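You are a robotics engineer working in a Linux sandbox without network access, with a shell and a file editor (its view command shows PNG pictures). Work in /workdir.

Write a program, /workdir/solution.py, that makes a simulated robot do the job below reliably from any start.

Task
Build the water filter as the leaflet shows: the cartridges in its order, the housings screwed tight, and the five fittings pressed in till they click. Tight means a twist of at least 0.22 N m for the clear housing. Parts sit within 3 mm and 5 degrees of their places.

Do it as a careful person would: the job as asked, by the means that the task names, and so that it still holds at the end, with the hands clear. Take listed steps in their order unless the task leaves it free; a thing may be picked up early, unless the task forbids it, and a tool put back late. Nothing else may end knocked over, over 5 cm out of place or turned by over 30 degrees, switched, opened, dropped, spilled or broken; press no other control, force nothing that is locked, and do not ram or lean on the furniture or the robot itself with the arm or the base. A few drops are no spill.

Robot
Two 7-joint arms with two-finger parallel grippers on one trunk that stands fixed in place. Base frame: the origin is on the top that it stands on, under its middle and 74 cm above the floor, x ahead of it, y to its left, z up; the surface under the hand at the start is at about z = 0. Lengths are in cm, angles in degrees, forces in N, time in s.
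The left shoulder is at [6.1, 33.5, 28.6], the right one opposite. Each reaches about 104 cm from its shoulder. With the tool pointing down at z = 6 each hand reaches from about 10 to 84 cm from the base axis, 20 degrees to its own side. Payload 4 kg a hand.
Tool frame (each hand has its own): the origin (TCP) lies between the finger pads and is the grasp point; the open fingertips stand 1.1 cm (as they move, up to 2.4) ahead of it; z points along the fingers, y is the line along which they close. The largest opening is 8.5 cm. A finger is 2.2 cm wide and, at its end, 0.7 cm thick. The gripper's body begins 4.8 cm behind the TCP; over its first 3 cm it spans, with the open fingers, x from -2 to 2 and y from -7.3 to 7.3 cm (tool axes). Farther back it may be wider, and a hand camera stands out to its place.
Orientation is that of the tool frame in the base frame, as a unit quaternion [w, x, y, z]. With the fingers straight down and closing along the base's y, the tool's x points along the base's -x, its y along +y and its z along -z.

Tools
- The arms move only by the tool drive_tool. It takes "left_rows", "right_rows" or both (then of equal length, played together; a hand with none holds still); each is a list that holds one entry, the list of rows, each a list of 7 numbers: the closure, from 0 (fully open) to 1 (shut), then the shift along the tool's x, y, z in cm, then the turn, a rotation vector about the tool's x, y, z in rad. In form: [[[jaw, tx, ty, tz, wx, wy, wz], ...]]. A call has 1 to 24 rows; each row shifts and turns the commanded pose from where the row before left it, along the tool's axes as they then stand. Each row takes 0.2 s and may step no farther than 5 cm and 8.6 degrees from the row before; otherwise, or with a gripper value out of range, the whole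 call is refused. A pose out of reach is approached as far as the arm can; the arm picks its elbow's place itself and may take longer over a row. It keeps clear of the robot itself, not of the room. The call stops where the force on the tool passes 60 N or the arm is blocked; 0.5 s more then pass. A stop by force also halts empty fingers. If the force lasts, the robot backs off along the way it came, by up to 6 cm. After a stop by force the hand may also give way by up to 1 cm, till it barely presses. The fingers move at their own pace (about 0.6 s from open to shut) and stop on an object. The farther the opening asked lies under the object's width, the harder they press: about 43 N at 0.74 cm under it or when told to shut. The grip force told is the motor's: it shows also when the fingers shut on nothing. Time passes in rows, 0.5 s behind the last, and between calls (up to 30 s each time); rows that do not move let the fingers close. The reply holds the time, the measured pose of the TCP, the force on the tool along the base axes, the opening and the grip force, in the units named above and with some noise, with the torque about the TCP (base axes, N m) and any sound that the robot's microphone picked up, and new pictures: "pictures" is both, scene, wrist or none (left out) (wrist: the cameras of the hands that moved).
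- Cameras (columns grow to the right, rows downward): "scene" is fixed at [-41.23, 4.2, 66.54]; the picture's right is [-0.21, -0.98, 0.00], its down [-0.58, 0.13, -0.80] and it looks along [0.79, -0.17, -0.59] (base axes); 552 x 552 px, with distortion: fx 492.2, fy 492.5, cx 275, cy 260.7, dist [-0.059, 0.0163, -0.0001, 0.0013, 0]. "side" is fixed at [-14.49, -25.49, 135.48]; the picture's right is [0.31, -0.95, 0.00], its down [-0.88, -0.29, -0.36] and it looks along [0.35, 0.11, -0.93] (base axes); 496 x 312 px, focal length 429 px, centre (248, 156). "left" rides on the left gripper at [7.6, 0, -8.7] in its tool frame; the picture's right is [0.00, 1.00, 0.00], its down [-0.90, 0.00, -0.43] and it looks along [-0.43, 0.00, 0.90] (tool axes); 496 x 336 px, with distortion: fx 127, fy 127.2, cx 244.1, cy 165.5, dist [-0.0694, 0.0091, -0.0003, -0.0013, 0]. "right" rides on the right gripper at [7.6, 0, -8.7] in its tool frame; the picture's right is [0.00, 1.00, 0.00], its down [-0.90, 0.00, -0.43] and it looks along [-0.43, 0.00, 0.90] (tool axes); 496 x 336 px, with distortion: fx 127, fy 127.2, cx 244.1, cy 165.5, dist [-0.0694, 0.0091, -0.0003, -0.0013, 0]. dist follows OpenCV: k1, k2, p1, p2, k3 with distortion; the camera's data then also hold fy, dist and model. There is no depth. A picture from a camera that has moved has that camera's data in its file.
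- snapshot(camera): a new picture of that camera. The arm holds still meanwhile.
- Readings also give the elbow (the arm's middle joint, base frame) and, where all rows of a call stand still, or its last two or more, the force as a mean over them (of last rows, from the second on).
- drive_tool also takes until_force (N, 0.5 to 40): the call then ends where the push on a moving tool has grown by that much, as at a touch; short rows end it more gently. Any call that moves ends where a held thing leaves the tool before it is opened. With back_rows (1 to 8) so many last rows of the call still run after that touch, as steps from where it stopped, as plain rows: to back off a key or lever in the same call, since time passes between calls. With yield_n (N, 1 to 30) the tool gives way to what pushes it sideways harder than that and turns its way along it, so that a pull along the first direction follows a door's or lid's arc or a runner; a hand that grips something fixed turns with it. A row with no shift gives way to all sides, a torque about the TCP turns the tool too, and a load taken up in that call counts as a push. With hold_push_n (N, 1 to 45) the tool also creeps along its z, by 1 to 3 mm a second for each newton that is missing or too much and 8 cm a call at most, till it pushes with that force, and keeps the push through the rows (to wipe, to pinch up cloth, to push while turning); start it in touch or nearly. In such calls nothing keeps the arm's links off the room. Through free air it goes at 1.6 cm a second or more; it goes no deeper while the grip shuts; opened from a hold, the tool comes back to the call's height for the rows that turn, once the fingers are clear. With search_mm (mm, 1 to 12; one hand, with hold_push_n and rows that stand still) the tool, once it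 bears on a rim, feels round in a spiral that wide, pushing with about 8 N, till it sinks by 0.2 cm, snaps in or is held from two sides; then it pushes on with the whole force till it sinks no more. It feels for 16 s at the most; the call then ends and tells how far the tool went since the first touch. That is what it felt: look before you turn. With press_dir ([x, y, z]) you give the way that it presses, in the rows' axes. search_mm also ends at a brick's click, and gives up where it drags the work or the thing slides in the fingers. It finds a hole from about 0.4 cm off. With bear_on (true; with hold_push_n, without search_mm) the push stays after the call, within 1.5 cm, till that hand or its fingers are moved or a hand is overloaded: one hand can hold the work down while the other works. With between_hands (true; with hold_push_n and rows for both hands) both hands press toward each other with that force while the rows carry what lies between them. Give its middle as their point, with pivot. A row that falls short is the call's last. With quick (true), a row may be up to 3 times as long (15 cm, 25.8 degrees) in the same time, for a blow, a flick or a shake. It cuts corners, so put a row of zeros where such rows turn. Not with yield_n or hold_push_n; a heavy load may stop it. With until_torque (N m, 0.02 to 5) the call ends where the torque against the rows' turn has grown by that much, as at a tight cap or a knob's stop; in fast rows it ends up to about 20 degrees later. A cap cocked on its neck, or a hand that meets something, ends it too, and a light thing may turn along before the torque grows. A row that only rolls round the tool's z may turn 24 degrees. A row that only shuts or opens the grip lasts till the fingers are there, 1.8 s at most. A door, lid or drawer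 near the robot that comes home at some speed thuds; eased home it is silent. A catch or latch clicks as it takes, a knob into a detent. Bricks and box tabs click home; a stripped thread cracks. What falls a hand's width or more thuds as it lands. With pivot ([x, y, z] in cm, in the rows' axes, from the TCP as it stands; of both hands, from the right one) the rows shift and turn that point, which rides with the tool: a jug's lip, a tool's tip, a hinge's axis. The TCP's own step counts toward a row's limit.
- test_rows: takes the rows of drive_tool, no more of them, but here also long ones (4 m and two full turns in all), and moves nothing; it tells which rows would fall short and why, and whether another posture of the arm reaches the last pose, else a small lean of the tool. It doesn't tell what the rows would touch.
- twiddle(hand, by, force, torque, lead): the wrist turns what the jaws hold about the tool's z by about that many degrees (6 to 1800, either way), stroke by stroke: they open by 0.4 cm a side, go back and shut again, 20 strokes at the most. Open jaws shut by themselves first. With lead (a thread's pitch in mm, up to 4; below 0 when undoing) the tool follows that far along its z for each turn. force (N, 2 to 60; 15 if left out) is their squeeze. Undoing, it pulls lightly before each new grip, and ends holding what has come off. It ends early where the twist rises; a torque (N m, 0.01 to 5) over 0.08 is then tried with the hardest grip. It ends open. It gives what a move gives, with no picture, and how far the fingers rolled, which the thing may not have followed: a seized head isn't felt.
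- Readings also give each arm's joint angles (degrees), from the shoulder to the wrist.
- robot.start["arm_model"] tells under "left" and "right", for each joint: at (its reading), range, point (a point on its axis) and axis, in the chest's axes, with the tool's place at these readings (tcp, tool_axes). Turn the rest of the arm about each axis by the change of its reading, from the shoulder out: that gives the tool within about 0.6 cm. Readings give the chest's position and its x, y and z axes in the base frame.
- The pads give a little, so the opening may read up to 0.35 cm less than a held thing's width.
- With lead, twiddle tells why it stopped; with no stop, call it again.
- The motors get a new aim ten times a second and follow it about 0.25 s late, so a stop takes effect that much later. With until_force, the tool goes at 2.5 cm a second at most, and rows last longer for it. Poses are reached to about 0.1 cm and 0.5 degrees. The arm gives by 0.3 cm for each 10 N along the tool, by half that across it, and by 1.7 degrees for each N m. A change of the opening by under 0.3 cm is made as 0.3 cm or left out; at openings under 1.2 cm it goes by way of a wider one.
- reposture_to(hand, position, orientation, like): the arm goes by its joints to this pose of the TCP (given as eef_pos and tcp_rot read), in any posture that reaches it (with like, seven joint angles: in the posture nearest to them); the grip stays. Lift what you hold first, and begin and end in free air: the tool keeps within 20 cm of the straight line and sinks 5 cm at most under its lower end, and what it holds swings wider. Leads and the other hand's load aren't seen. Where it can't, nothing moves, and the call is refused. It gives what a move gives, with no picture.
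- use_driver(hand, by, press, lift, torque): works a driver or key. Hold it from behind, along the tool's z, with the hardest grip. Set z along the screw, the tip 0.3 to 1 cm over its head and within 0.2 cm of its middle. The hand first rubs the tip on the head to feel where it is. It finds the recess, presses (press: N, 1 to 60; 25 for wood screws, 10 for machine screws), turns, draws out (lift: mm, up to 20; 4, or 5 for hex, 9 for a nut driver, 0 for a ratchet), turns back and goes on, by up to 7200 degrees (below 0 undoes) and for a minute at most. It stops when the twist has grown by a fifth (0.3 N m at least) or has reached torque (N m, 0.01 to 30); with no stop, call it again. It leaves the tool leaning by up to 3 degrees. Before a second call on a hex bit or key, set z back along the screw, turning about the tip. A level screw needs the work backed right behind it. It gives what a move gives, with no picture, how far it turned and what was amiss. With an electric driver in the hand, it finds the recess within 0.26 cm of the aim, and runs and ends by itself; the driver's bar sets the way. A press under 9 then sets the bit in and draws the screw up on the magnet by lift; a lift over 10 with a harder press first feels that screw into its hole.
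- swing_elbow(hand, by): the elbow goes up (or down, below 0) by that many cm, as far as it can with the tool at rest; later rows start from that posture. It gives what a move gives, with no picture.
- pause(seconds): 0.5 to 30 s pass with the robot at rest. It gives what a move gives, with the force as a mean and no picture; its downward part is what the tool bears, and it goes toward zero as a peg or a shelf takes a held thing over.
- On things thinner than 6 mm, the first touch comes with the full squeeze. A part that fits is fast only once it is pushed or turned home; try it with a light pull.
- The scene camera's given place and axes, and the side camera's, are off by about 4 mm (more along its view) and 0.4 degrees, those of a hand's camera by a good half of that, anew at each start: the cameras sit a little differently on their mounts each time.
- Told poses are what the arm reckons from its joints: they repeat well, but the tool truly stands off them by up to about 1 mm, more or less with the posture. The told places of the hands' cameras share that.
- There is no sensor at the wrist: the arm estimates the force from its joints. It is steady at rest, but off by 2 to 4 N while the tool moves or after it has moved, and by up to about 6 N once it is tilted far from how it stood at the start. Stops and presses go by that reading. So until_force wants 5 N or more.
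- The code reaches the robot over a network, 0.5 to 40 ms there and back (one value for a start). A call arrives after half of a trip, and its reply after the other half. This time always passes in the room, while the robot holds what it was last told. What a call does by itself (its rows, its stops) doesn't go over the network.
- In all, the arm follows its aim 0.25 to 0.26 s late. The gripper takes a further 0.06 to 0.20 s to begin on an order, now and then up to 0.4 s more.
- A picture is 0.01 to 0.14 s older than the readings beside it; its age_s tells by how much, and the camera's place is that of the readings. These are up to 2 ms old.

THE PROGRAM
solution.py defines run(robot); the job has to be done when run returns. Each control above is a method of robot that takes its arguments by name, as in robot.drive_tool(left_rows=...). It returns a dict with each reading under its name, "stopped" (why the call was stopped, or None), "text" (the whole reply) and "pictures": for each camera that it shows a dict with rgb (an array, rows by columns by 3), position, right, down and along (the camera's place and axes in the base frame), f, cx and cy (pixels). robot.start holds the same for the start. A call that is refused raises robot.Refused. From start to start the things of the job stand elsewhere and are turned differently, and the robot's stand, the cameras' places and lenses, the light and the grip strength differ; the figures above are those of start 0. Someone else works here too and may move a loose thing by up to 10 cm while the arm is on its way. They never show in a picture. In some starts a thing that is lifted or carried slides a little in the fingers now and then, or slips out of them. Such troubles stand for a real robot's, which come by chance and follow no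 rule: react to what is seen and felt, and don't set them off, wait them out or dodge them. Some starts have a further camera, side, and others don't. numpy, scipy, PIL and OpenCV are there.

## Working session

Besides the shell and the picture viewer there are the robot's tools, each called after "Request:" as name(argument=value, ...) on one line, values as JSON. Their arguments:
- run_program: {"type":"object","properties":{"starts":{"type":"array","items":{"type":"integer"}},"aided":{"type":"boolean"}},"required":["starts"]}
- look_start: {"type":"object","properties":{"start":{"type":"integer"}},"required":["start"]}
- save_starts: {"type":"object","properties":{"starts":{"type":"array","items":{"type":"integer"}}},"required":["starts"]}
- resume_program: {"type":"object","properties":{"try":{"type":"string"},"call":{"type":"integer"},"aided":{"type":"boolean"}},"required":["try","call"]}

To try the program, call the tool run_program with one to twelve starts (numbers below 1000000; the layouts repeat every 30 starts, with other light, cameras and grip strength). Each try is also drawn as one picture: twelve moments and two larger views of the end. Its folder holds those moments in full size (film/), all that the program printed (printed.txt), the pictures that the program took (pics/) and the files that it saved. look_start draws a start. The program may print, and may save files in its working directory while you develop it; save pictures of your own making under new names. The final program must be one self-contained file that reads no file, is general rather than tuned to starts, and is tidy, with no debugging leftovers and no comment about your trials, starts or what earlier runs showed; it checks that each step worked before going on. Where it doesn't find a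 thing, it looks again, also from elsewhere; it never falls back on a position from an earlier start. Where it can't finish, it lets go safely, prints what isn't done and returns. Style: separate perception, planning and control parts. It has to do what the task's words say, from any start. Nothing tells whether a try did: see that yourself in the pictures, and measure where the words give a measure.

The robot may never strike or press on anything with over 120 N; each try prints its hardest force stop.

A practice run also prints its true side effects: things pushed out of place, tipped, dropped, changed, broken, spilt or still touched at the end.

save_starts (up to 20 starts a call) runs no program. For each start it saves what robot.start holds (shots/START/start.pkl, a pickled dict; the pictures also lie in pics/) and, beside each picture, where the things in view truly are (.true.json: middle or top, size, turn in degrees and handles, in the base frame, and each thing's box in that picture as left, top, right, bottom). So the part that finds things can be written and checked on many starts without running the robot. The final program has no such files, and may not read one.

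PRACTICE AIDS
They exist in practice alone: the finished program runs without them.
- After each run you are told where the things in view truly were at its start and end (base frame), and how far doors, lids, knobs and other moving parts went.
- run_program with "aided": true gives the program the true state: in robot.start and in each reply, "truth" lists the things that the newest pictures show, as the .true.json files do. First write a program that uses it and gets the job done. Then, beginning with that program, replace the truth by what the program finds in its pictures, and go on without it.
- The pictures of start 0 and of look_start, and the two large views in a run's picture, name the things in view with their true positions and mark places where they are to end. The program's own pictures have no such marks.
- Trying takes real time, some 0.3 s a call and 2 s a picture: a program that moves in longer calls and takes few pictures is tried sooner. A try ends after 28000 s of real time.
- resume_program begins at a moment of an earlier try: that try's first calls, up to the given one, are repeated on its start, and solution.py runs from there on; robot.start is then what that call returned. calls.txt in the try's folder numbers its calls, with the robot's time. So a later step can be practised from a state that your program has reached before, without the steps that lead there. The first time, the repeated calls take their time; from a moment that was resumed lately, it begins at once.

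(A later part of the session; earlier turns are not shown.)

```bash
cd /workdir/dev; ./lg 036_start55 163 186 x | cut -c1-170; echo ....; ./lg 036_start55 284 336 s | cut -c1-150
```

```text
#163 l n4 t239 p[44.94,24.42,8.47] F[-0.6,0.9,1.4] w2.16
#164 view 40 left
leaning 0.76 lean 1
locate seal score 0.55 newest 0.59 lean 0 at [43.44 26.74 1.85] moved [-0.12 -0.02 0. ]
take seal left cost 7.3 pitch 0 width 0.65 open 2.2 via None
#165 l n1 t240 p[44.81,24.53,8.14] F[1.5,0.1,1.0] w2.16
#166 l n6 {uf8.0} t242 p[44.73,24.41,5.34] F[-0.4,1.7,-0.1] w2.16
#167 l n6 {uf8.0} t244 p[44.77,24.44,4.1] F[0.1,1.1,0.9] w2.16
#168 l n5 {uf5} t245 p[44.8,24.43,3.99] F[-0.1,1.5,2.2] w2.16 !r5 touch; the commanded pose now lies on the row's line,as far along as the tool got
#169 l n1 t246 p[44.8,24.43,4.02] F[-1.3,1.3,8.0] w0.68
grasp width 0.68 of 0.65 error [0.02 0.04 0.07] force [-1.3 1.3 8. ] grip 56.2
#170 l n4 t248 p[44.7,24.47,8.47] F[-0.5,1.4,-0.4] w0.68
#171 l n9 t250 p[23.78,3.15,11.78] F[0.5,0.5,-0.9] w0.0 !r9 the held thing left the tool
PRINT the seal of socket 3: the left arm was stopped on its way: !r9 the held thing left the tool
#172 l n2 t251 p[23.81,3.15,16.8] F[-1.3,0.4,1.1] w0.0
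#173 l n2 t252 p[20.44,-3.35,15.04] F[0.6,1.7,1.5] w0.0
#174 view 41 left
#175 l n5 t254 p[26.34,7.2,16.85] F[-0.3,1.1,0.6] w0.0
#176 view 42 left
#177 l n5 t258 p[21.95,7.46,11.16] F[-0.8,0.8,2.3] w0.0
#178 view 43 left
#179 l n5 t260 p[18.78,2.03,8.94] F[-0.2,-0.4,0.7] w0.0
#180 view 44 left
leaning 0.72 lean 1
locate seal score 0.58 newest 0.49 lean 0 at [23.36 8.12 3.05] moved [-0.02 -0.08 0. ]
PRINT the seal of socket 3: no grip is free
#181 l n11 t264 p[17.22,3.46,8.76] F[0.1,0.0,1.0] w0.0
#182 view 45 left
#183 l n6 t266 p[22.45,6.29,12.46] F[-0.8,1.3,1.5] w0.0
#184 view 46 left
leaning 0.69 lean 2
locate seal score 0.59 newest 0.55 lean 0 at [23.49 8.1 3.05] moved [0.13 -0.01 0. ]
PRINT the seal of socket 3: no grip is free
#185 l n5 t269 p[28.29,2.18,8.82] F[-1.1,1.5,1.0] w0.0
#186 view 47 left
....
SEAT 6 the white cartridge of socket 1 call 284 t 394 cpu 53
leaning 0.22 lean 7
locate white score 0.16 newest 0.13 lean 0 at [3.7 -27.72 3.6 ] moved [-0.68 2.05 -0. ]
leaning 0.17 lean 11
locate white score 0.16 newest 0.00 lean 0 at [2.48 -31.91 3.6 ] moved [-1.89 -2.13 -0. ]
PRINT the white cartridge of socket 1: the part is no longer where it was
leaning 0.19 lean 12
locate white score 0.12 newest 0.02 lean 0 at [4.52 -29.17 3.6 ] moved [1.6 2.12 -0. ]
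leaning 0.21 lean 11
locate white score 0.13 newest 0.26 lean 0 at [4.87 -29.38 3.6 ] moved [1.95 1.91 0. ]
PRINT the white cartridge of socket 1: the part is no longer where it was
remedy raise_elbow left
leaning 0.00 lean 6
locate white score 0.26 newest 0.25 lean 0 at [2.5 -31.84 3.6 ] moved [-0.06 -0.18 0. ]
PRINT the white cartridge of socket 1: no grip is free
leaning 0.31 lean 10
locate white score 0.21 newest 0.06 lean 0 at [4.53 -29.33 3.6 ] moved [2.03 2.52 -0. ]
leaning 0.35 lean 10 TAKEN
locate white score 0.35 newest 0.51 lean 10 at [5.28 -29.78 3.82] moved [2.77 2.06 0.22]
PRINT the white cartridge of socket 1: no grip is free
leaning 0.30 lean 5
locate white score 0.28 newest 0.21 lean 0 at [2.69 -31.83 3.6 ] moved [-2.59 -2.04 -0.22]
PRINT the white cartridge of socket 1: no grip is free
leaning 0.27 lean 11
locate white score 0.21 newest 0.04 lean 0 at [4.52 -29.31 3.6 ] moved [1.84 2.52 0. ]
leaning 0.31 lean 10
locate white score 0.21 newest 0.05 lean 0 at [4.52 -29.31 3.6 ] moved [1.84 2.52 0. ]
tumble collar 0.23 at [10.05 -35.97 1.47] lean 129
PRINT the white cartridge of socket 1: the part is no longer where it was
```

```bash
cd /workdir/dev; ls; wc -l src/*; cat /workdir/opts.json
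```

```text
__pycache__
all.sh
build.py
cal.pkl
dd
devlog.py
dry.py
e1.py
e2.py
e3.py
e4.py
e5.py
e6.py
e7.py
ed.py
fake.py
geo.py
kin0.py
kin1.py
lg
manif.pkl
many.sh
mech.py
mkhack.py
mount0r.pkl
opts.json
pf.py
pl
rect.py
sol.py
src
src_b2
src_b3
src_b4
src_bak1
t1.py
t10.py
t11.py
t12.py
t13.py
t14.py
t15.py
t16.py
t17.py
t18.py
t2.py
t20.py
t21.py
t22.py
t23.py
t24.py
t25.py
t26.py
t3.py
t30.py
t31.py
t32.py
t33.py
t34.py
t35.py
t36.py
t37.py
t38.py
t39.py
t4.py
t40.py
t41.py
t42.py
t43.py
t44.py
t45.py
t46.py
t47.py
t48.py
t49.py
t5.py
t50.py
t51.py
t52.py
t53.py
t54.py
t55.py
t56.py
t57.py
t58.py
t59.py
t6.py
t60.py
t61.py
t62.py
t63.py
t7.py
t70.py
t71.py
t72.py
t73.py
t74.py
t75.py
t76.py
t77.py
t78.py
t79.py
t8.py
t80.py
t81.py
t82.py
t83.py
t9.py
t_null.py
tv.py
whyno.py
worlds
x_hook.py
x_hop.py
x_job.py
x_small.py
x_survey.py
xl.py
   121 src/a_common.py
   256 src/b_models.py
   158 src/c_robot.py
   555 src/d_perception.py
   269 src/e_motion.py
   177 src/f_world.py
   320 src/fg_grips.py
   113 src/g_rig.py
   191 src/h_pilot.py
   212 src/i_scout.py
   540 src/j_builder.py
    32 src/k_run.py
  2944 totalcat: /workdir/opts.json: No such file or directory
```

```bash
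cd /workdir/dev; cat src/j_builder.py
```

```text
class Builder:
    """Takes the parts to their seats, makes them fast and checks them."""

    ROUNDS = 12
    TOUCH, MOST_PUSH, TIGHT = 7.0, 52.0, 0.42

    def __init__(self, rig, pilot, scout, world):
        self.rig, self.pilot, self.scout, self.world = rig, pilot, scout, world
        self.current, self.widths, self.clicks_before, self.pressed_along = None, {}, 0, np.zeros(3)

    def install(self, seat):
        """Works on one seat till its part is fast. After a mishap it clears up and goes on from what it finds."""
        for arm in self.rig.arms.values():
            arm.dead_ends.clear()
        for _ in range(self.ROUNDS):
            try:
                self.clear_up()
                if seat.covers and seat.covers.thing is None:
                    self.install(seat.covers)
                    if seat.covers.thing is None:
                        return
                if seat.thing is None:
                    self.bring(seat)
                if seat.thing is not None:
                    self.fasten(seat)
                    seat.done = True
                    return
            except (Trouble, ValueError, IndexError) as trouble:
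                print(f"{seat.name}: {trouble}")
                self.current = self.current if not isinstance(trouble, NoWay) else None
                isinstance(trouble, Trouble) or print(__import__("traceback").format_exc()[-500:])  #DBG

    def clear_up(self):
        """Frees the hands: what they still hold is put down on the bench, and what they lost is looked for."""
        rig, pilot = self.rig, self.pilot
        for hand, thing in pilot.held.items():
            if thing is not None and self.holding(hand):
                rig.shift(hand, stance_of(self.world, replace(thing, at=pilot.held_pose(hand))).rise * EZ)
                try:
                    self.put_aside(hand)
                except NoWay as trouble:
                    print(f"the {thing.kind} stays in the hand: {trouble}")
            elif thing is not None:
                thing.at, pilot.held[hand] = pilot.held_pose(hand), None
                pilot.bumps.clear()
                rig.shift(hand, 5 * EZ)
                self.scout.look_for(thing)
        while pilot.bumps:
            self.scout.look_around(pilot.bumps.pop())

    def finish(self):
        """Leaves the hands empty and away from the work. What finds no better place is lowered where it is."""
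        try:
            self.clear_up()
        finally:
            for hand in HANDS:
                if self.pilot.held[hand] is not None:
                    self.rig.shift(hand, (0.2 - self.rig.tip_height(hand)) * EZ, step=0.4, until_force=self.TOUCH)
                    self.let_go(hand, self.widths[hand])
                self.pilot.make_room(hand, moved(self.world.manifold, self.world.assembly().balls()), 10.0)

    def holding(self, hand):
        return abs(self.rig.opening(hand) - self.widths[hand]) < min(0.5, 0.6 * self.widths[hand])

    # ---- taking a part

    def choose(self, seat):
        """The loose part that is easiest to bring to the seat; one that is already under way comes first."""
        world = self.world
        if not world.loose(seat.kind):
            self.scout.survey()
        things = [self.current] if self.current in world.loose(seat.kind) else world.loose(seat.kind)
        for direct_only in (True, False):
            offers = [(plan_move(self.rig.arms, world, thing, seat, direct_only), thing) for thing in things]
            offers = [offer for offer in offers if offer[0]]
            if offers:
                move, self.current = min(offers, key=lambda offer: offer[0].costs[0])
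                return self.current, move
        self.current = None
        for thing in things:
            self.scout.locate(thing, least=2)
        raise Trouble("no grip is free" if things else "it can't be found")

    def bring(self, seat):
        """Takes a part to its seat, or to a stop-over on the way there."""
        if not any(self.pilot.held.values()):
            thing, move = self.choose(seat)
            move = self.take(thing, seat, move)
            if move.stopover:
                return self.put_down(move.hand, [move.stopover])
        self.insert(max(HANDS, key=lambda hand: self.pilot.held[hand] is not None), seat)

    def take(self, thing, seat, move):
        """Measures a part from close by and grips it. Gives the move as it stands after these looks."""
        rig, pilot = self.rig, self.pilot
        thing.eyes.append(apply(way_out(thing.at @ move.tools[0], move.widths[0]), CAMERA_AT))
        views, doubted = self.scout.locate(thing, (move.hand,), opening=move.openings[0]), False
        for _ in range(4):
            move, planned = plan_move(rig.arms, self.world, thing, seat), thing.at
            if move is None:
                raise Trouble("no grip is free")
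            tools = planned @ move.tools
            tails = np.stack([tools, shifted(tools, stance_of(self.world, thing).rise * EZ)], 1)
            k = self.come_before(move.hand, tools, move.costs, move.widths, move.openings, tails)
            views = views[-2:] + [pilot.view(move.hand)]
            if not (self.scout.measure(thing, views) and self.scout.still_there(thing, views[-1]) or doubted):
                views, doubted = self.scout.locate(thing, least=2), True
                continue
            if thing.kind != "tap" and (thing.kind not in FACES or lean(planned) > 10 * DEG):
                thing.at = thing.at @ spun(heading((inverse(thing.at) @ planned)[:3, 0]))
            if norm(apply(thing.at, thing.shape.hull) - apply(planned, thing.shape.hull)).max() < 0.5:
                LOG(f"    take {thing.kind} {move.hand} cost {move.costs[k]:.1f} pitch {np.degrees(np.arccos(-move.tools[k][2, 2])):.0f} width {move.widths[k]} open {move.openings[k]:.1f} via {move.stopover and move.stopover.at[:3, 3]}")  #DBG
                self.close_in(move.hand, thing.at @ move.tools[k])
                if thing.kind == "seal":
                    rig.shift(move.hand, 0.4 * rig.tool(move.hand)[:3, 2], step=0.1, until_force=5)
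                self.grasp(move.hand, thing, move.tools[k], move.widths[k])
                self.lift(move.hand, stance_of(self.world, thing).rise)
                return move
        raise Trouble("the part's place stays unsure")

    def come_before(self, hand, tools, costs, widths, openings, tails):
        """Brings the open hand before the best of these tool poses and tells which that is."""
        k = self.pilot.go(hand, way_out(tools, widths), costs, tails, openings[0])
        if abs(self.rig.opening(hand) - openings[k]) > 0.15:
            self.rig.grip(hand, openings[k])
        return k

    def close_in(self, hand, goal):
        """Moves along the fingers to the goal; backs out if they meet something on the way."""
        rig, start = self.rig, self.rig.tool(hand)
        depth = (goal - start)[:3, 3] @ goal[:3, 2]
        rig.line(hand, goal @ pose((0.3 - depth) * EZ))
        for short, step in ((1.2, 0.5), (0.0, 0.25)):
            if rig.line(hand, goal @ pose(-short * EZ), step=step, until_force=self.TOUCH + 1)["stopped"]:
                break
        if norm((rig.tool(hand) - goal)[:3, 3]) > 0.3:
            rig.line(hand, start)
            rig.arms[hand].dead_ends.append(rig.arms[hand].wrist(goal[None]))
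            raise Trouble("the fingers met something")

    def grasp(self, hand, thing, grip, width):
        """Closes the fingers. The pads set the part square between them; the rest is as it was measured."""
        rig = self.rig
        self.widths[hand] = width
        rig.grip(hand, 0.0)
        LOG(f"    grasp width {rig.opening(hand):.2f} of {width:.2f} error {(inverse(thing.at @ grip) @ rig.tool(hand))[:3, 3]} force {rig.force(hand)} grip {rig.state[hand + '_grip_force']}")  #DBG
        if not self.holding(hand):
            self.let_go(hand, width)
            raise Trouble("the grip missed")
        offset = inverse(rig.tool(hand)) @ thing.at @ grip
        squared = pose(offset[:3, 3] * [1, 0, 1], about(EY, to_rotvec(offset[:3, :3])[1]))
        self.pilot.held[hand], self.pilot.in_hand[hand] = thing, squared @ inverse(grip)
        thing.built = False

    def lift(self, hand, height):
        reply = self.rig.shift(hand, height * EZ, step=1.2)
        if reply["stopped"] or not self.holding(hand):
            raise Trouble("the part slipped as it was lifted")

    def let_go(self, hand, width, opening=None):
        """Opens the fingers and draws them back. What they held stays where it is."""
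        rig, thing = self.rig, self.pilot.held[hand]
        if thing is not None:
            thing.at, self.pilot.held[hand] = self.pilot.held_pose(hand), None
        rig.grip(hand, opening or width + 1.0)
        rig.line(hand, way_out(rig.tool(hand), width), step=1.5)

    # ---- setting a part down

    def carry(self, hand, stance):
        """Takes the held part to just over a stance, turned about its axis as suits the arm."""
        rig, width = self.rig, self.widths[hand]
        spins = np.arange(30) * 12 * DEG
        tools = np.tile(spun(spins) @ inverse(self.pilot.in_hand[hand]), (2, 1, 1, 1))
        grips = Grips(tools, np.outer([0, 5], np.ones(30)), np.full(2, width), width + np.array([1.6, 0.8]))
        solids = self.pilot.solids(hand)
        for raised in (0, 0.15, 0.3, 0.55, 1.0):
            higher = replace(stance, at=shifted(stance.at, raised * EZ), tilt=np.pi)
            costs = stance_costs(rig.arms[hand], solids, grips, higher)
            if np.isfinite(costs).any():
                break
        costs = costs + facing_cost(stance.faces, spins)
        order = np.argsort(costs.min(0))[:min(16, np.isfinite(costs.min(0)).sum())]
        if not len(order):
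            raise NoWay("the hand has no room there")
        tools = stance.at @ tools[0, order]
        k = self.pilot.go(hand, shifted(tools, stance.rise * EZ), costs.min(0)[order], tools[:, None])
        return grips.openings[costs[:, order[k]].argmin()]

    def sink(self, hand, height, floor, step=0.2, aside=np.zeros(3)):
        """Lowers the held part's origin to a height, as far as the fingertips allow. Tells whether it touched.

        The force reading is unsteady, so an early touch counts only when it comes twice at one height.
        """
        rig = self.rig
        drop = min(self.pilot.held_pose(hand)[2, 3] - height, rig.tip_height(hand) - floor)
        if drop < 0.03:
            return False
        goal, short = shifted(rig.tool(hand), aside - drop * EZ), np.inf
        for _ in range(4):
            stopped = rig.line(hand, goal, step=step, until_force=self.TOUCH)["stopped"]
            if not self.holding(hand):
                raise Trouble("the part slipped out")
            before, short = short, (rig.tool(hand) - goal)[2, 3]
            if not stopped or short < 0.45 or before - short < 0.12:
                break
        return bool(stopped)

    def put_down(self, hand, stances):
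        """Sets the held part on the bench in the first of these stances that the arm can get to."""
        thing = self.pilot.held[hand]
        for stance in stances:
            try:
                opening = self.carry(hand, stance)
            except NoWay:
                continue
            self.check_grip(hand, self.pilot.view(hand))
            self.rig.line(hand, self.squared_up(hand, shifted(stance.at, 3.0 * EZ)))
            low = apply(stance.at, thing.shape.hull)[:, 2].min()
            if not self.sink(hand, stance.at[2, 3] + 0.6, stance.floor, 0.5):
                self.sink(hand, stance.at[2, 3] - low - 0.3, stance.floor)
            self.let_go(hand, self.widths[hand], opening)
            thing.at = shifted(thing.at, -apply(thing.at, thing.shape.hull)[:, 2].min() * EZ)
            return
        raise NoWay("there is no place to put it down")

    def put_aside(self, hand):
        thing = replace(self.pilot.held[hand], at=self.pilot.held_pose(hand))
        self.put_down(hand, (stance for rest in rests_on_the_way(thing.kind) for stance in
                             stopovers(self.world, self.pilot.solids(), [self.rig.arms[hand]], thing, rest, 6)))

    def squared_up(self, hand, at):
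        """The tool's pose that puts the held part's origin and axis on those of a pose, with the least turn."""
        now = self.pilot.held_pose(hand)
        return pose(at[:3, 3], swing(now[:3, 2], at[:3, 2]) @ now[:3, :3]) @ inverse(self.pilot.in_hand[hand])

    def check_grip(self, hand, view):
        """Finds in the hand's own picture whether the part has slid or swung between the pads."""
        pilot, tool, shape = self.pilot, self.rig.tool(hand), self.pilot.held[hand].shape
        pads = apply(tool, (tip_reach(self.widths[hand]) - 0.6) * EZ)
        at = pilot.held_pose(hand)
        sideways = 0.2 * (pilot.held[hand].kind == "knob")
        same, support = fit(shape, at, [view], [0, sideways, 0, 0, 0, 0], tool[:3, :3], pads, (2, 1.5))
        slid, better = same, support
        for reaches in ((2.5, 1.5), (7, 4, 2.5, 1.5)):
            found, met = fit(shape, same, [view], [0.15, 0, 0.6, 0, 0.15, 0], tool[:3, :3], pads, reaches)
            slid, better = (found, met) if met > 1.35 * better + 0.05 else (slid, better)
        change = inverse(tool @ pose(apply(inverse(tool), pads))) @ slid @ inverse(at) @ tool @ pose(apply(inverse(tool), pads))  #DBG
        LOG(f"    in hand {support:.2f} free {better:.2f} change {change[:3, 3]} pitch {np.degrees(to_rotvec(change[:3, :3])[1]):.1f} width {self.rig.opening(hand)}")  #DBG
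        pilot.in_hand[hand] = inverse(tool) @ slid

    def insert(self, hand, seat):
        """Measures the seat, lines the held part up over it and lowers it in."""
        rig, pilot, scout, world = self.rig, self.pilot, self.scout, self.world
        thing, fitting = pilot.held[hand], FITS[seat.kind]
        self.clicks_before, self.pressed_along = rig.clicks, np.zeros(3)
        for _ in range(3):
            views = scout.pair(world.pose_of(seat, fitting.entry)[:3, 3], 16, (hand,))
            self.check_grip(hand, views[-1])
            scout.track_manifold(views)
            if seat.covers:
                self.inspect(seat.covers, views)
            opening = self.carry(hand, seat_stance(world, seat))
            views.append(pilot.view(hand))
            self.check_grip(hand, views[-1])
            if scout.track_manifold(views[-1:]) < 0.6:
                break
        scout.track_manifold(views)
        self.thread_on(hand, seat, scout.mouth(seat, views))
        seat.thing, thing.built, thing.at = thing, True, pilot.held_pose(hand)
        if seat.kind != "housing":
            self.let_go(hand, self.widths[hand], opening)

    def thread_on(self, hand, seat, mouth):
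        """Lowers the held part through its seat's mouth to where it is let go."""
        rig, fitting, foot = self.rig, FITS[seat.kind], lambda: self.pilot.held_pose(hand)[:3, 3]
        bottom = fitting.home + 0.3 if seat.kind in PORTS else fitting.release - 0.3
        rig.line(hand, self.squared_up(hand, pose(mouth + (fitting.entry + 1.4) * EZ)))
        for height in (fitting.entry + 0.9, fitting.entry + 0.4):
            self.sink(hand, height, fitting.fingers, 0.5, (mouth - foot()) * [1, 1, 0])
        LOG(f"    lined up {(foot() - mouth)} lean {np.degrees(lean(self.pilot.held_pose(hand))):.1f}")  #DBG
        aside, chances = (mouth - foot()) * [1, 1, 0], Chances(mouth)
        inside = fitting.home + 0.5 if seat.kind in PORTS else max(fitting.entry - 0.45, fitting.release + 0.2)
        for tries_left in (3, 2, 1, 0):
            touched = self.sink(hand, max(fitting.entry - 0.8, bottom), fitting.fingers, 0.15, aside)
            LOG(f"    entered {touched} {(foot() - mouth)} force {rig.force(hand)}")  #DBG
            held_up = touched or rig.tip_height(hand) > fitting.fingers + 0.2
            if not held_up or foot()[2] < inside + 0.25 * (seat.kind in PORTS and not touched):
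                break
            if not tries_left:
                raise Trouble("it doesn't find the way onto its seat")
            self.feel_for_mouth(hand, seat, chances)
            aside = np.zeros(3)
        if seat.kind not in PORTS:
            aside = (self.world.pose_of(seat, 0.0)[:3, 3] - mouth) * (fitting.mouth is TUBE_END)
            self.sink(hand, fitting.release + 0.6, fitting.fingers, 0.45, aside)
        touched = self.sink(hand, bottom, fitting.fingers)
        LOG(f"    down {foot() - self.world.pose_of(seat, 0.0)[:3, 3]} force {rig.force(hand)} tips {rig.tip_height(hand):.2f}")  #DBG
        if foot()[2] > (min(fitting.release + 0.8, fitting.drop) if touched else fitting.drop):
            raise Trouble("it doesn't go down onto its seat")

    def feel_for_mouth(self, hand, seat, chances):
        """The part bears on a rim. It feels round for the way in, but hops on a tube, which would sway along."""
        rig, foot = self.rig, lambda: self.pilot.held_pose(hand)[:3, 3]
        if FITS[seat.kind].mouth is not TUBE_END:
            rig.stand(hand, 3, hold_push_n=10, search_mm=4, press_dir=(-rig.tool(hand)[2, :3]).tolist())
            if norm((foot() - chances.centre)[:2]) > (1.0 if seat.kind in PORTS else 0.6):
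                raise Trouble("it has slid off its seat")
            return
        drift, level = np.zeros(3), foot()[2]
        chances.rule_out(foot())
        rig.shift(hand, 0.7 * EZ)
        origin, aim = shifted(rig.tool(hand), -foot()), foot()
        for _ in range(25):
            here, there = aim * [1, 1, 0], chances.likeliest() - drift
            hop = [aim] + [place + (level + height) * EZ for place, height in (
                (here, 0.45), (here, 0.45), (there, 0.45), (there, 0.2), (there, 0.0), (there, -0.15), (there, -0.3))]
            stopped, aim = rig.drive(hand, shifted(origin, np.array(hop)))["stopped"], hop[-1]
            LOG(f"    hop {_} aim {(there - chances.centre)[:2]} landed {(foot() - chances.centre)} force {rig.force(hand)[2]}")  #DBG
            if stopped or not self.holding(hand):
                raise Trouble("the part slipped on the tube's end")
            if foot()[2] < level - 0.15:
                return
            chances.rule_out(foot())
            drift += 0.3 * ((foot() - there) * [1, 1, 0] - drift)
            level = foot()[2]

    # ---- making a part fast

    def fasten(self, seat):
        if seat.kind == "housing":
            self.screw(seat)
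        elif seat.kind in PORTS:
            self.click_in(seat)
        elif seat.kind == "seal":
            self.push_seal(seat)
        else:
            self.inspect(seat)

    def push_seal(self, seat):
        """Presses a seal down its socket, each time across the last press, till the fingers find it home."""
        if abs(np.sin(lean(seat.thing.at))) > 5 * DEG:
            self.level_seal(seat)
            self.inspect(seat)
        home = any(self.press(seat) < 0.28 for _ in range(4))
        self.inspect(seat)
        if not home:
            raise Trouble("it doesn't go home")

    def level_seal(self, seat):
        """Pushes the high side of a seal that hangs askew down to the level of its low side."""
        rig, axis = self.rig, self.world.pose_of(seat, 0.0)[:3, 3]
        crown = apply(seat.thing.at, seat.thing.shape.a) + 0.25 * EZ
        high = crown[crown[:, 2].argmax()]
        stances = [Stance(pose(axis + z * EZ, about(EZ, heading(high - axis))), 0.0, 0.0)
                   for z in (high[2] + 0.5, crown[:, 2].min() - 0.1)]
        seat.thing.at = self.world.pose_of(seat, seat.thing.centre[2])
        hand, grip, width = self.reach_for(seat.thing, pokes(), stances)
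        start = rig.tool(hand)
        rig.line(hand, stances[1].at @ grip, step=0.12, until_force=38)
        rig.line(hand, start)
        rig.line(hand, way_out(start, width), step=1.5)

    def inspect(self, seat, views=()):
        """Checks in pictures that the part is on its seat. If it isn't, it counts as loose again."""
        thing, axis = seat.thing, self.world.pose_of(seat, 0.0)[:2, 3]
        seated, seen = self.scout.confirm(seat, list(views))
        if seated:
            return
        if seen and norm(thing.at[:2, 3] - axis) < 0.8 and not plan_move(self.rig.arms, self.world, thing, seat):
            raise Trouble("it sits askew")
        seat.thing, seat.done, thing.built = None, False, False
        if not seen:
            self.scout.look_for(thing)
        raise Trouble(f"the {seat.kind} isn't on its seat")

    def click_in(self, seat):
        """Turns a fitting as the leaflet shows and presses it till it clicks."""
        if seat.kind in FACES:
            self.face(seat)
        if self.rig.clicks == self.clicks_before:
            self.press(seat)
        self.inspect(seat)
        if self.rig.clicks == self.clicks_before:
            raise Trouble("no click was heard")

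    def reach_for(self, thing, grips, stances, extra=0.0):
        """Brings a hand round a part, or onto it, in a grip that suits all these stances of the part."""
        offers = []
        for hand in HANDS:
            solids = self.world.solids(without=[thing]) + [Balls(self.rig.arms[other(hand)].column, 0.5)]
            costs = extra + np.max([stance_costs(self.rig.arms[hand], solids, grips, stance) for stance in stances], 0)
            trip = 0.03 * norm(self.rig.tool(hand)[:3, 3] - thing.centre)
            offers.append((costs.min(initial=np.inf) + trip, hand, costs))
        least, hand, costs = min(offers, key=lambda offer: offer[0])
        if not np.isfinite(least):
            raise NoWay("no hand has room there")
        g, a = np.unravel_index(np.argsort(costs, None)[:min(20, np.isfinite(costs).sum())], costs.shape)
        tails = np.stack([stance.at @ grips.tools[g, a] for stance in stances], 1)
        k = self.come_before(hand, tails[:, 0], costs[g, a], grips.widths[g], grips.openings[g], tails)
        self.close_in(hand, tails[k, 0])
        return hand, grips.tools[g[k], a[k]], grips.widths[g[k]]

    def face(self, seat):
        """Turns a fitting that stands loose in its port till it faces as the leaflet shows."""
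        rig, world, thing, faces, fitting = self.rig, self.world, seat.thing, FACES[seat.kind], FITS[seat.kind]
        for _ in range(6):
            views = self.scout.pair(apply(thing.at, min(thing.shape.hull[:, 2].max(), 8.0) * EZ), 14)
            self.inspect(seat, views)
            thing.at = facing(seat.kind, thing.at, views)
            angle = -wrap(faces * world.spin_of(thing)) / faces
            LOG(f"    face {seat.kind} off by {np.degrees(angle):.1f}")  #DBG
            if rig.clicks > self.clicks_before:
                return
            if seat.kind == "tap" and abs(angle) < 15 * DEG and self.square_spout(seat) or abs(angle) < 1.8 * DEG:
                return
            start = Stance(world.pose_of(seat, fitting.home + 0.15) @ spun(world.spin_of(thing)), fitting.fingers, 0.0)
            grips = shortlist(grips_of(seat.kind), start, start)
            for share in (1, 0.6, 0.35, 0.2):
                stances = [replace(start, at=start.at @ spun(a))
                           for a in np.linspace(0, share * angle, 2 + int(abs(share * angle) / (25 * DEG)))]
                try:
                    hand, grip, width = self.reach_for(thing, grips, stances)
                except NoWay:
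                    continue
                self.grasp(hand, replace(thing, at=start.at), grip, width)
                turn = start.at @ spun(np.linspace(0, share * angle, 12)) @ inverse(start.at)
                rig.drive(hand, resample(turn @ rig.tool(hand)))
                thing.at = self.pilot.held_pose(hand)
                self.let_go(hand, width)
                break

    def square_spout(self, seat):
        """Shuts the fingers on the tap's spout, which turns it square to the pads. Tells whether a hand got there."""
        stance = Stance(self.world.pose_of(seat, FITS["tap"].home + 0.15), 0.0, 0.0)
        try:
            hand, grip, width = self.reach_for(seat.thing, spout_grips(), [stance])
        except NoWay:
            return False
        self.grasp(hand, replace(seat.thing, at=stance.at), grip, width)
        self.let_go(hand, width, width + 2.5)
        seat.thing.at = stance.at
        return True

    def press(self, seat):
        """Pushes a part home with the fingertips, harder step by step. Tells how far from home they met it."""
        rig, thing, fitting, ring = self.rig, seat.thing, FITS[seat.kind], seat.kind == "seal"
        grips = presses_of(seat.kind)
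        spin = spun(self.world.spin_of(thing))
        above, home = (self.world.pose_of(seat, z) @ spin for z in (fitting.release + 0.6, fitting.home))
        again = 12 * np.abs((home @ grips.tools)[..., :3, 1] @ self.pressed_along)
        stances = [Stance(at, 0.0, 0.0) for at in (above, shifted(above if ring else home, 0.3 * EZ))]
        hand, grip, width = self.reach_for(thing, grips, stances, again)
        start, goal = rig.tool(hand), home @ grip
        self.pressed_along = start[:3, 1]
        rig.line(hand, shifted(goal, -0.3 * EZ), step=0.2, until_force=self.TOUCH)
        met, idle, most = (rig.tool(hand) - goal)[2, 3], rig.force(hand)[2], 36.0 if ring else self.MOST_PUSH
        for step in range(14):
            push, off = rig.force(hand)[2] - idle, (rig.tool(hand) - goal)[:3, 3]
            LOG(f"    press push {push:.0f} off {off} w {rig.opening(hand)} clicks {rig.clicks - self.clicks_before}")  #DBG
            spread = rig.opening(hand) - width
            arrived = off[2] < 0.08 and push > 10 and spread < 0.3 if ring else rig.clicks > self.clicks_before
            if arrived or push > most - 3 or off[2] < -0.45 or spread > 0.55:
                break
            down, along = min(7 if ring else 11, most - push) * -EZ, rig.tool(hand)[:3, 2]
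            aim = shifted(rig.tool(hand), 0.02 * (down + (down @ along) * along) - 0.7 * off * [1, 1, 0])
            wiggle = ring * (push > 10) * (-1) ** (step // 2) * 7 * DEG
            if rig.line(hand, turned(aim, about(EZ, wiggle), home[:3, 3]))["stopped"]:
                break
        rig.shift(hand, (0.04 * rig.force(hand)[2] + 0.2) * EZ)
        if ring:
            rig.grip(hand, width + 1.6)
        rig.shift(hand, max((start - rig.tool(hand))[2, 3], 0.3) * EZ)
        rig.line(hand, way_out(start, width), step=1.5)
        if ring:
            self.scout.track_manifold([self.pilot.view(hand)])
        return met

    def screw(self, seat):
        """Runs a housing down its thread and tightens it. One that doesn't get down is unscrewed and taken off."""
        rig, pilot, thing, fitting = self.rig, self.pilot, seat.thing, FITS[seat.kind]
        hand = next((hand for hand in HANDS if pilot.held[hand] is thing), None)
        if hand is None:
            stance = Stance(self.world.pose_of(seat, thing.at[2, 3]), fitting.fingers, 0.0, DEG)
            hand, _, self.widths[hand] = self.reach_for(thing, shortlist(grips_of("housing"), stance, stance), [stance])
        width, pilot.held[hand] = self.widths[hand], None
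        for _ in range(3):
            stopped = rig.call("twiddle", hand=hand, by=1200, force=25, torque=0.15, lead=3)["stopped"]
            if stopped:
                break
        tight = bool(stopped) and rig.opening(hand) > width and self.tighten(hand, width)
        if rig.opening(hand) < width / 2:
            seat.thing, thing.built, pilot.held[hand] = None, False, thing
            raise Trouble("it has left the fingers")
        rig.grip(hand, width + 0.8)
        thing.at = self.world.pose_of(seat, self.feel_level(hand, fitting.home + LID_TOP) - LID_TOP)
        high = thing.at[2, 3] > fitting.home + 0.35
        LOG(f"    housing tight {tight} foot {thing.at[2, 3]:.2f}")  #DBG
        if high and (tight or not stopped):
            rig.call("twiddle", hand=hand, by=-1300, force=45, lead=-3)
            rig.grip(hand, 0.0)
            if self.holding(hand):
                seat.thing, thing.built, pilot.held[hand] = None, False, thing
                pilot.in_hand[hand] = inverse(rig.tool(hand)) @ self.world.pose_of(seat, rig.tip_height(hand) - 9.8)
                raise Trouble("it doesn't run down its thread")
        self.let_go(hand, width)
        if high or not tight:
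            raise Trouble("it isn't down and tight")

    def feel_level(self, hand, expected):
        """Lowers the fingertips till they touch, and lifts them again. Gives the height of the touch."""
        rig = self.rig
        rig.shift(hand, (expected - 0.6 - rig.tip_height(hand)) * EZ, step=0.12, until_force=self.TOUCH)
        level = rig.tip_height(hand)
        rig.shift(hand, 0.6 * EZ)
        return level

    def tighten(self, hand, width):
        """Turns in small steps till the twist is well over what counts as tight; a push keeps the manifold still."""
        rig, arm = self.rig, self.rig.arms[hand]

        def roll(angle):
            rig.drive(hand, spun(np.linspace(0, angle, int(abs(angle) / ROW_ROLL) + 2)))
            return rig.twist(hand)

        for _ in range(4):
            spare = arm.limits[6, 1] - rig.joints(hand)[6] * np.sign(arm.axes[6].sum())
            roll(min(spare - 80 * DEG, 0) - 20 * DEG)
            idle, twists = np.mean([roll(4 * DEG) for _ in range(5)]), [0.0, 0.0]
            rig.grip(hand, 0.0)
            if not self.holding(hand):
                break
            rig.shift(hand, -1.0 * EZ)
            while len(twists) < 14 and np.mean(twists[-3:]) < self.TIGHT:
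                twists.append(roll(4 * DEG) - idle)
            LOG(f"    twists {np.array(twists[2:])} idle {idle:.2f} force {rig.force(hand)}")  #DBG
            rig.shift(hand, 1.0 * EZ, opening=width + 1.5)
            if np.mean(twists[-3:]) > 0.7 * self.TIGHT:
                return True
        return False
```

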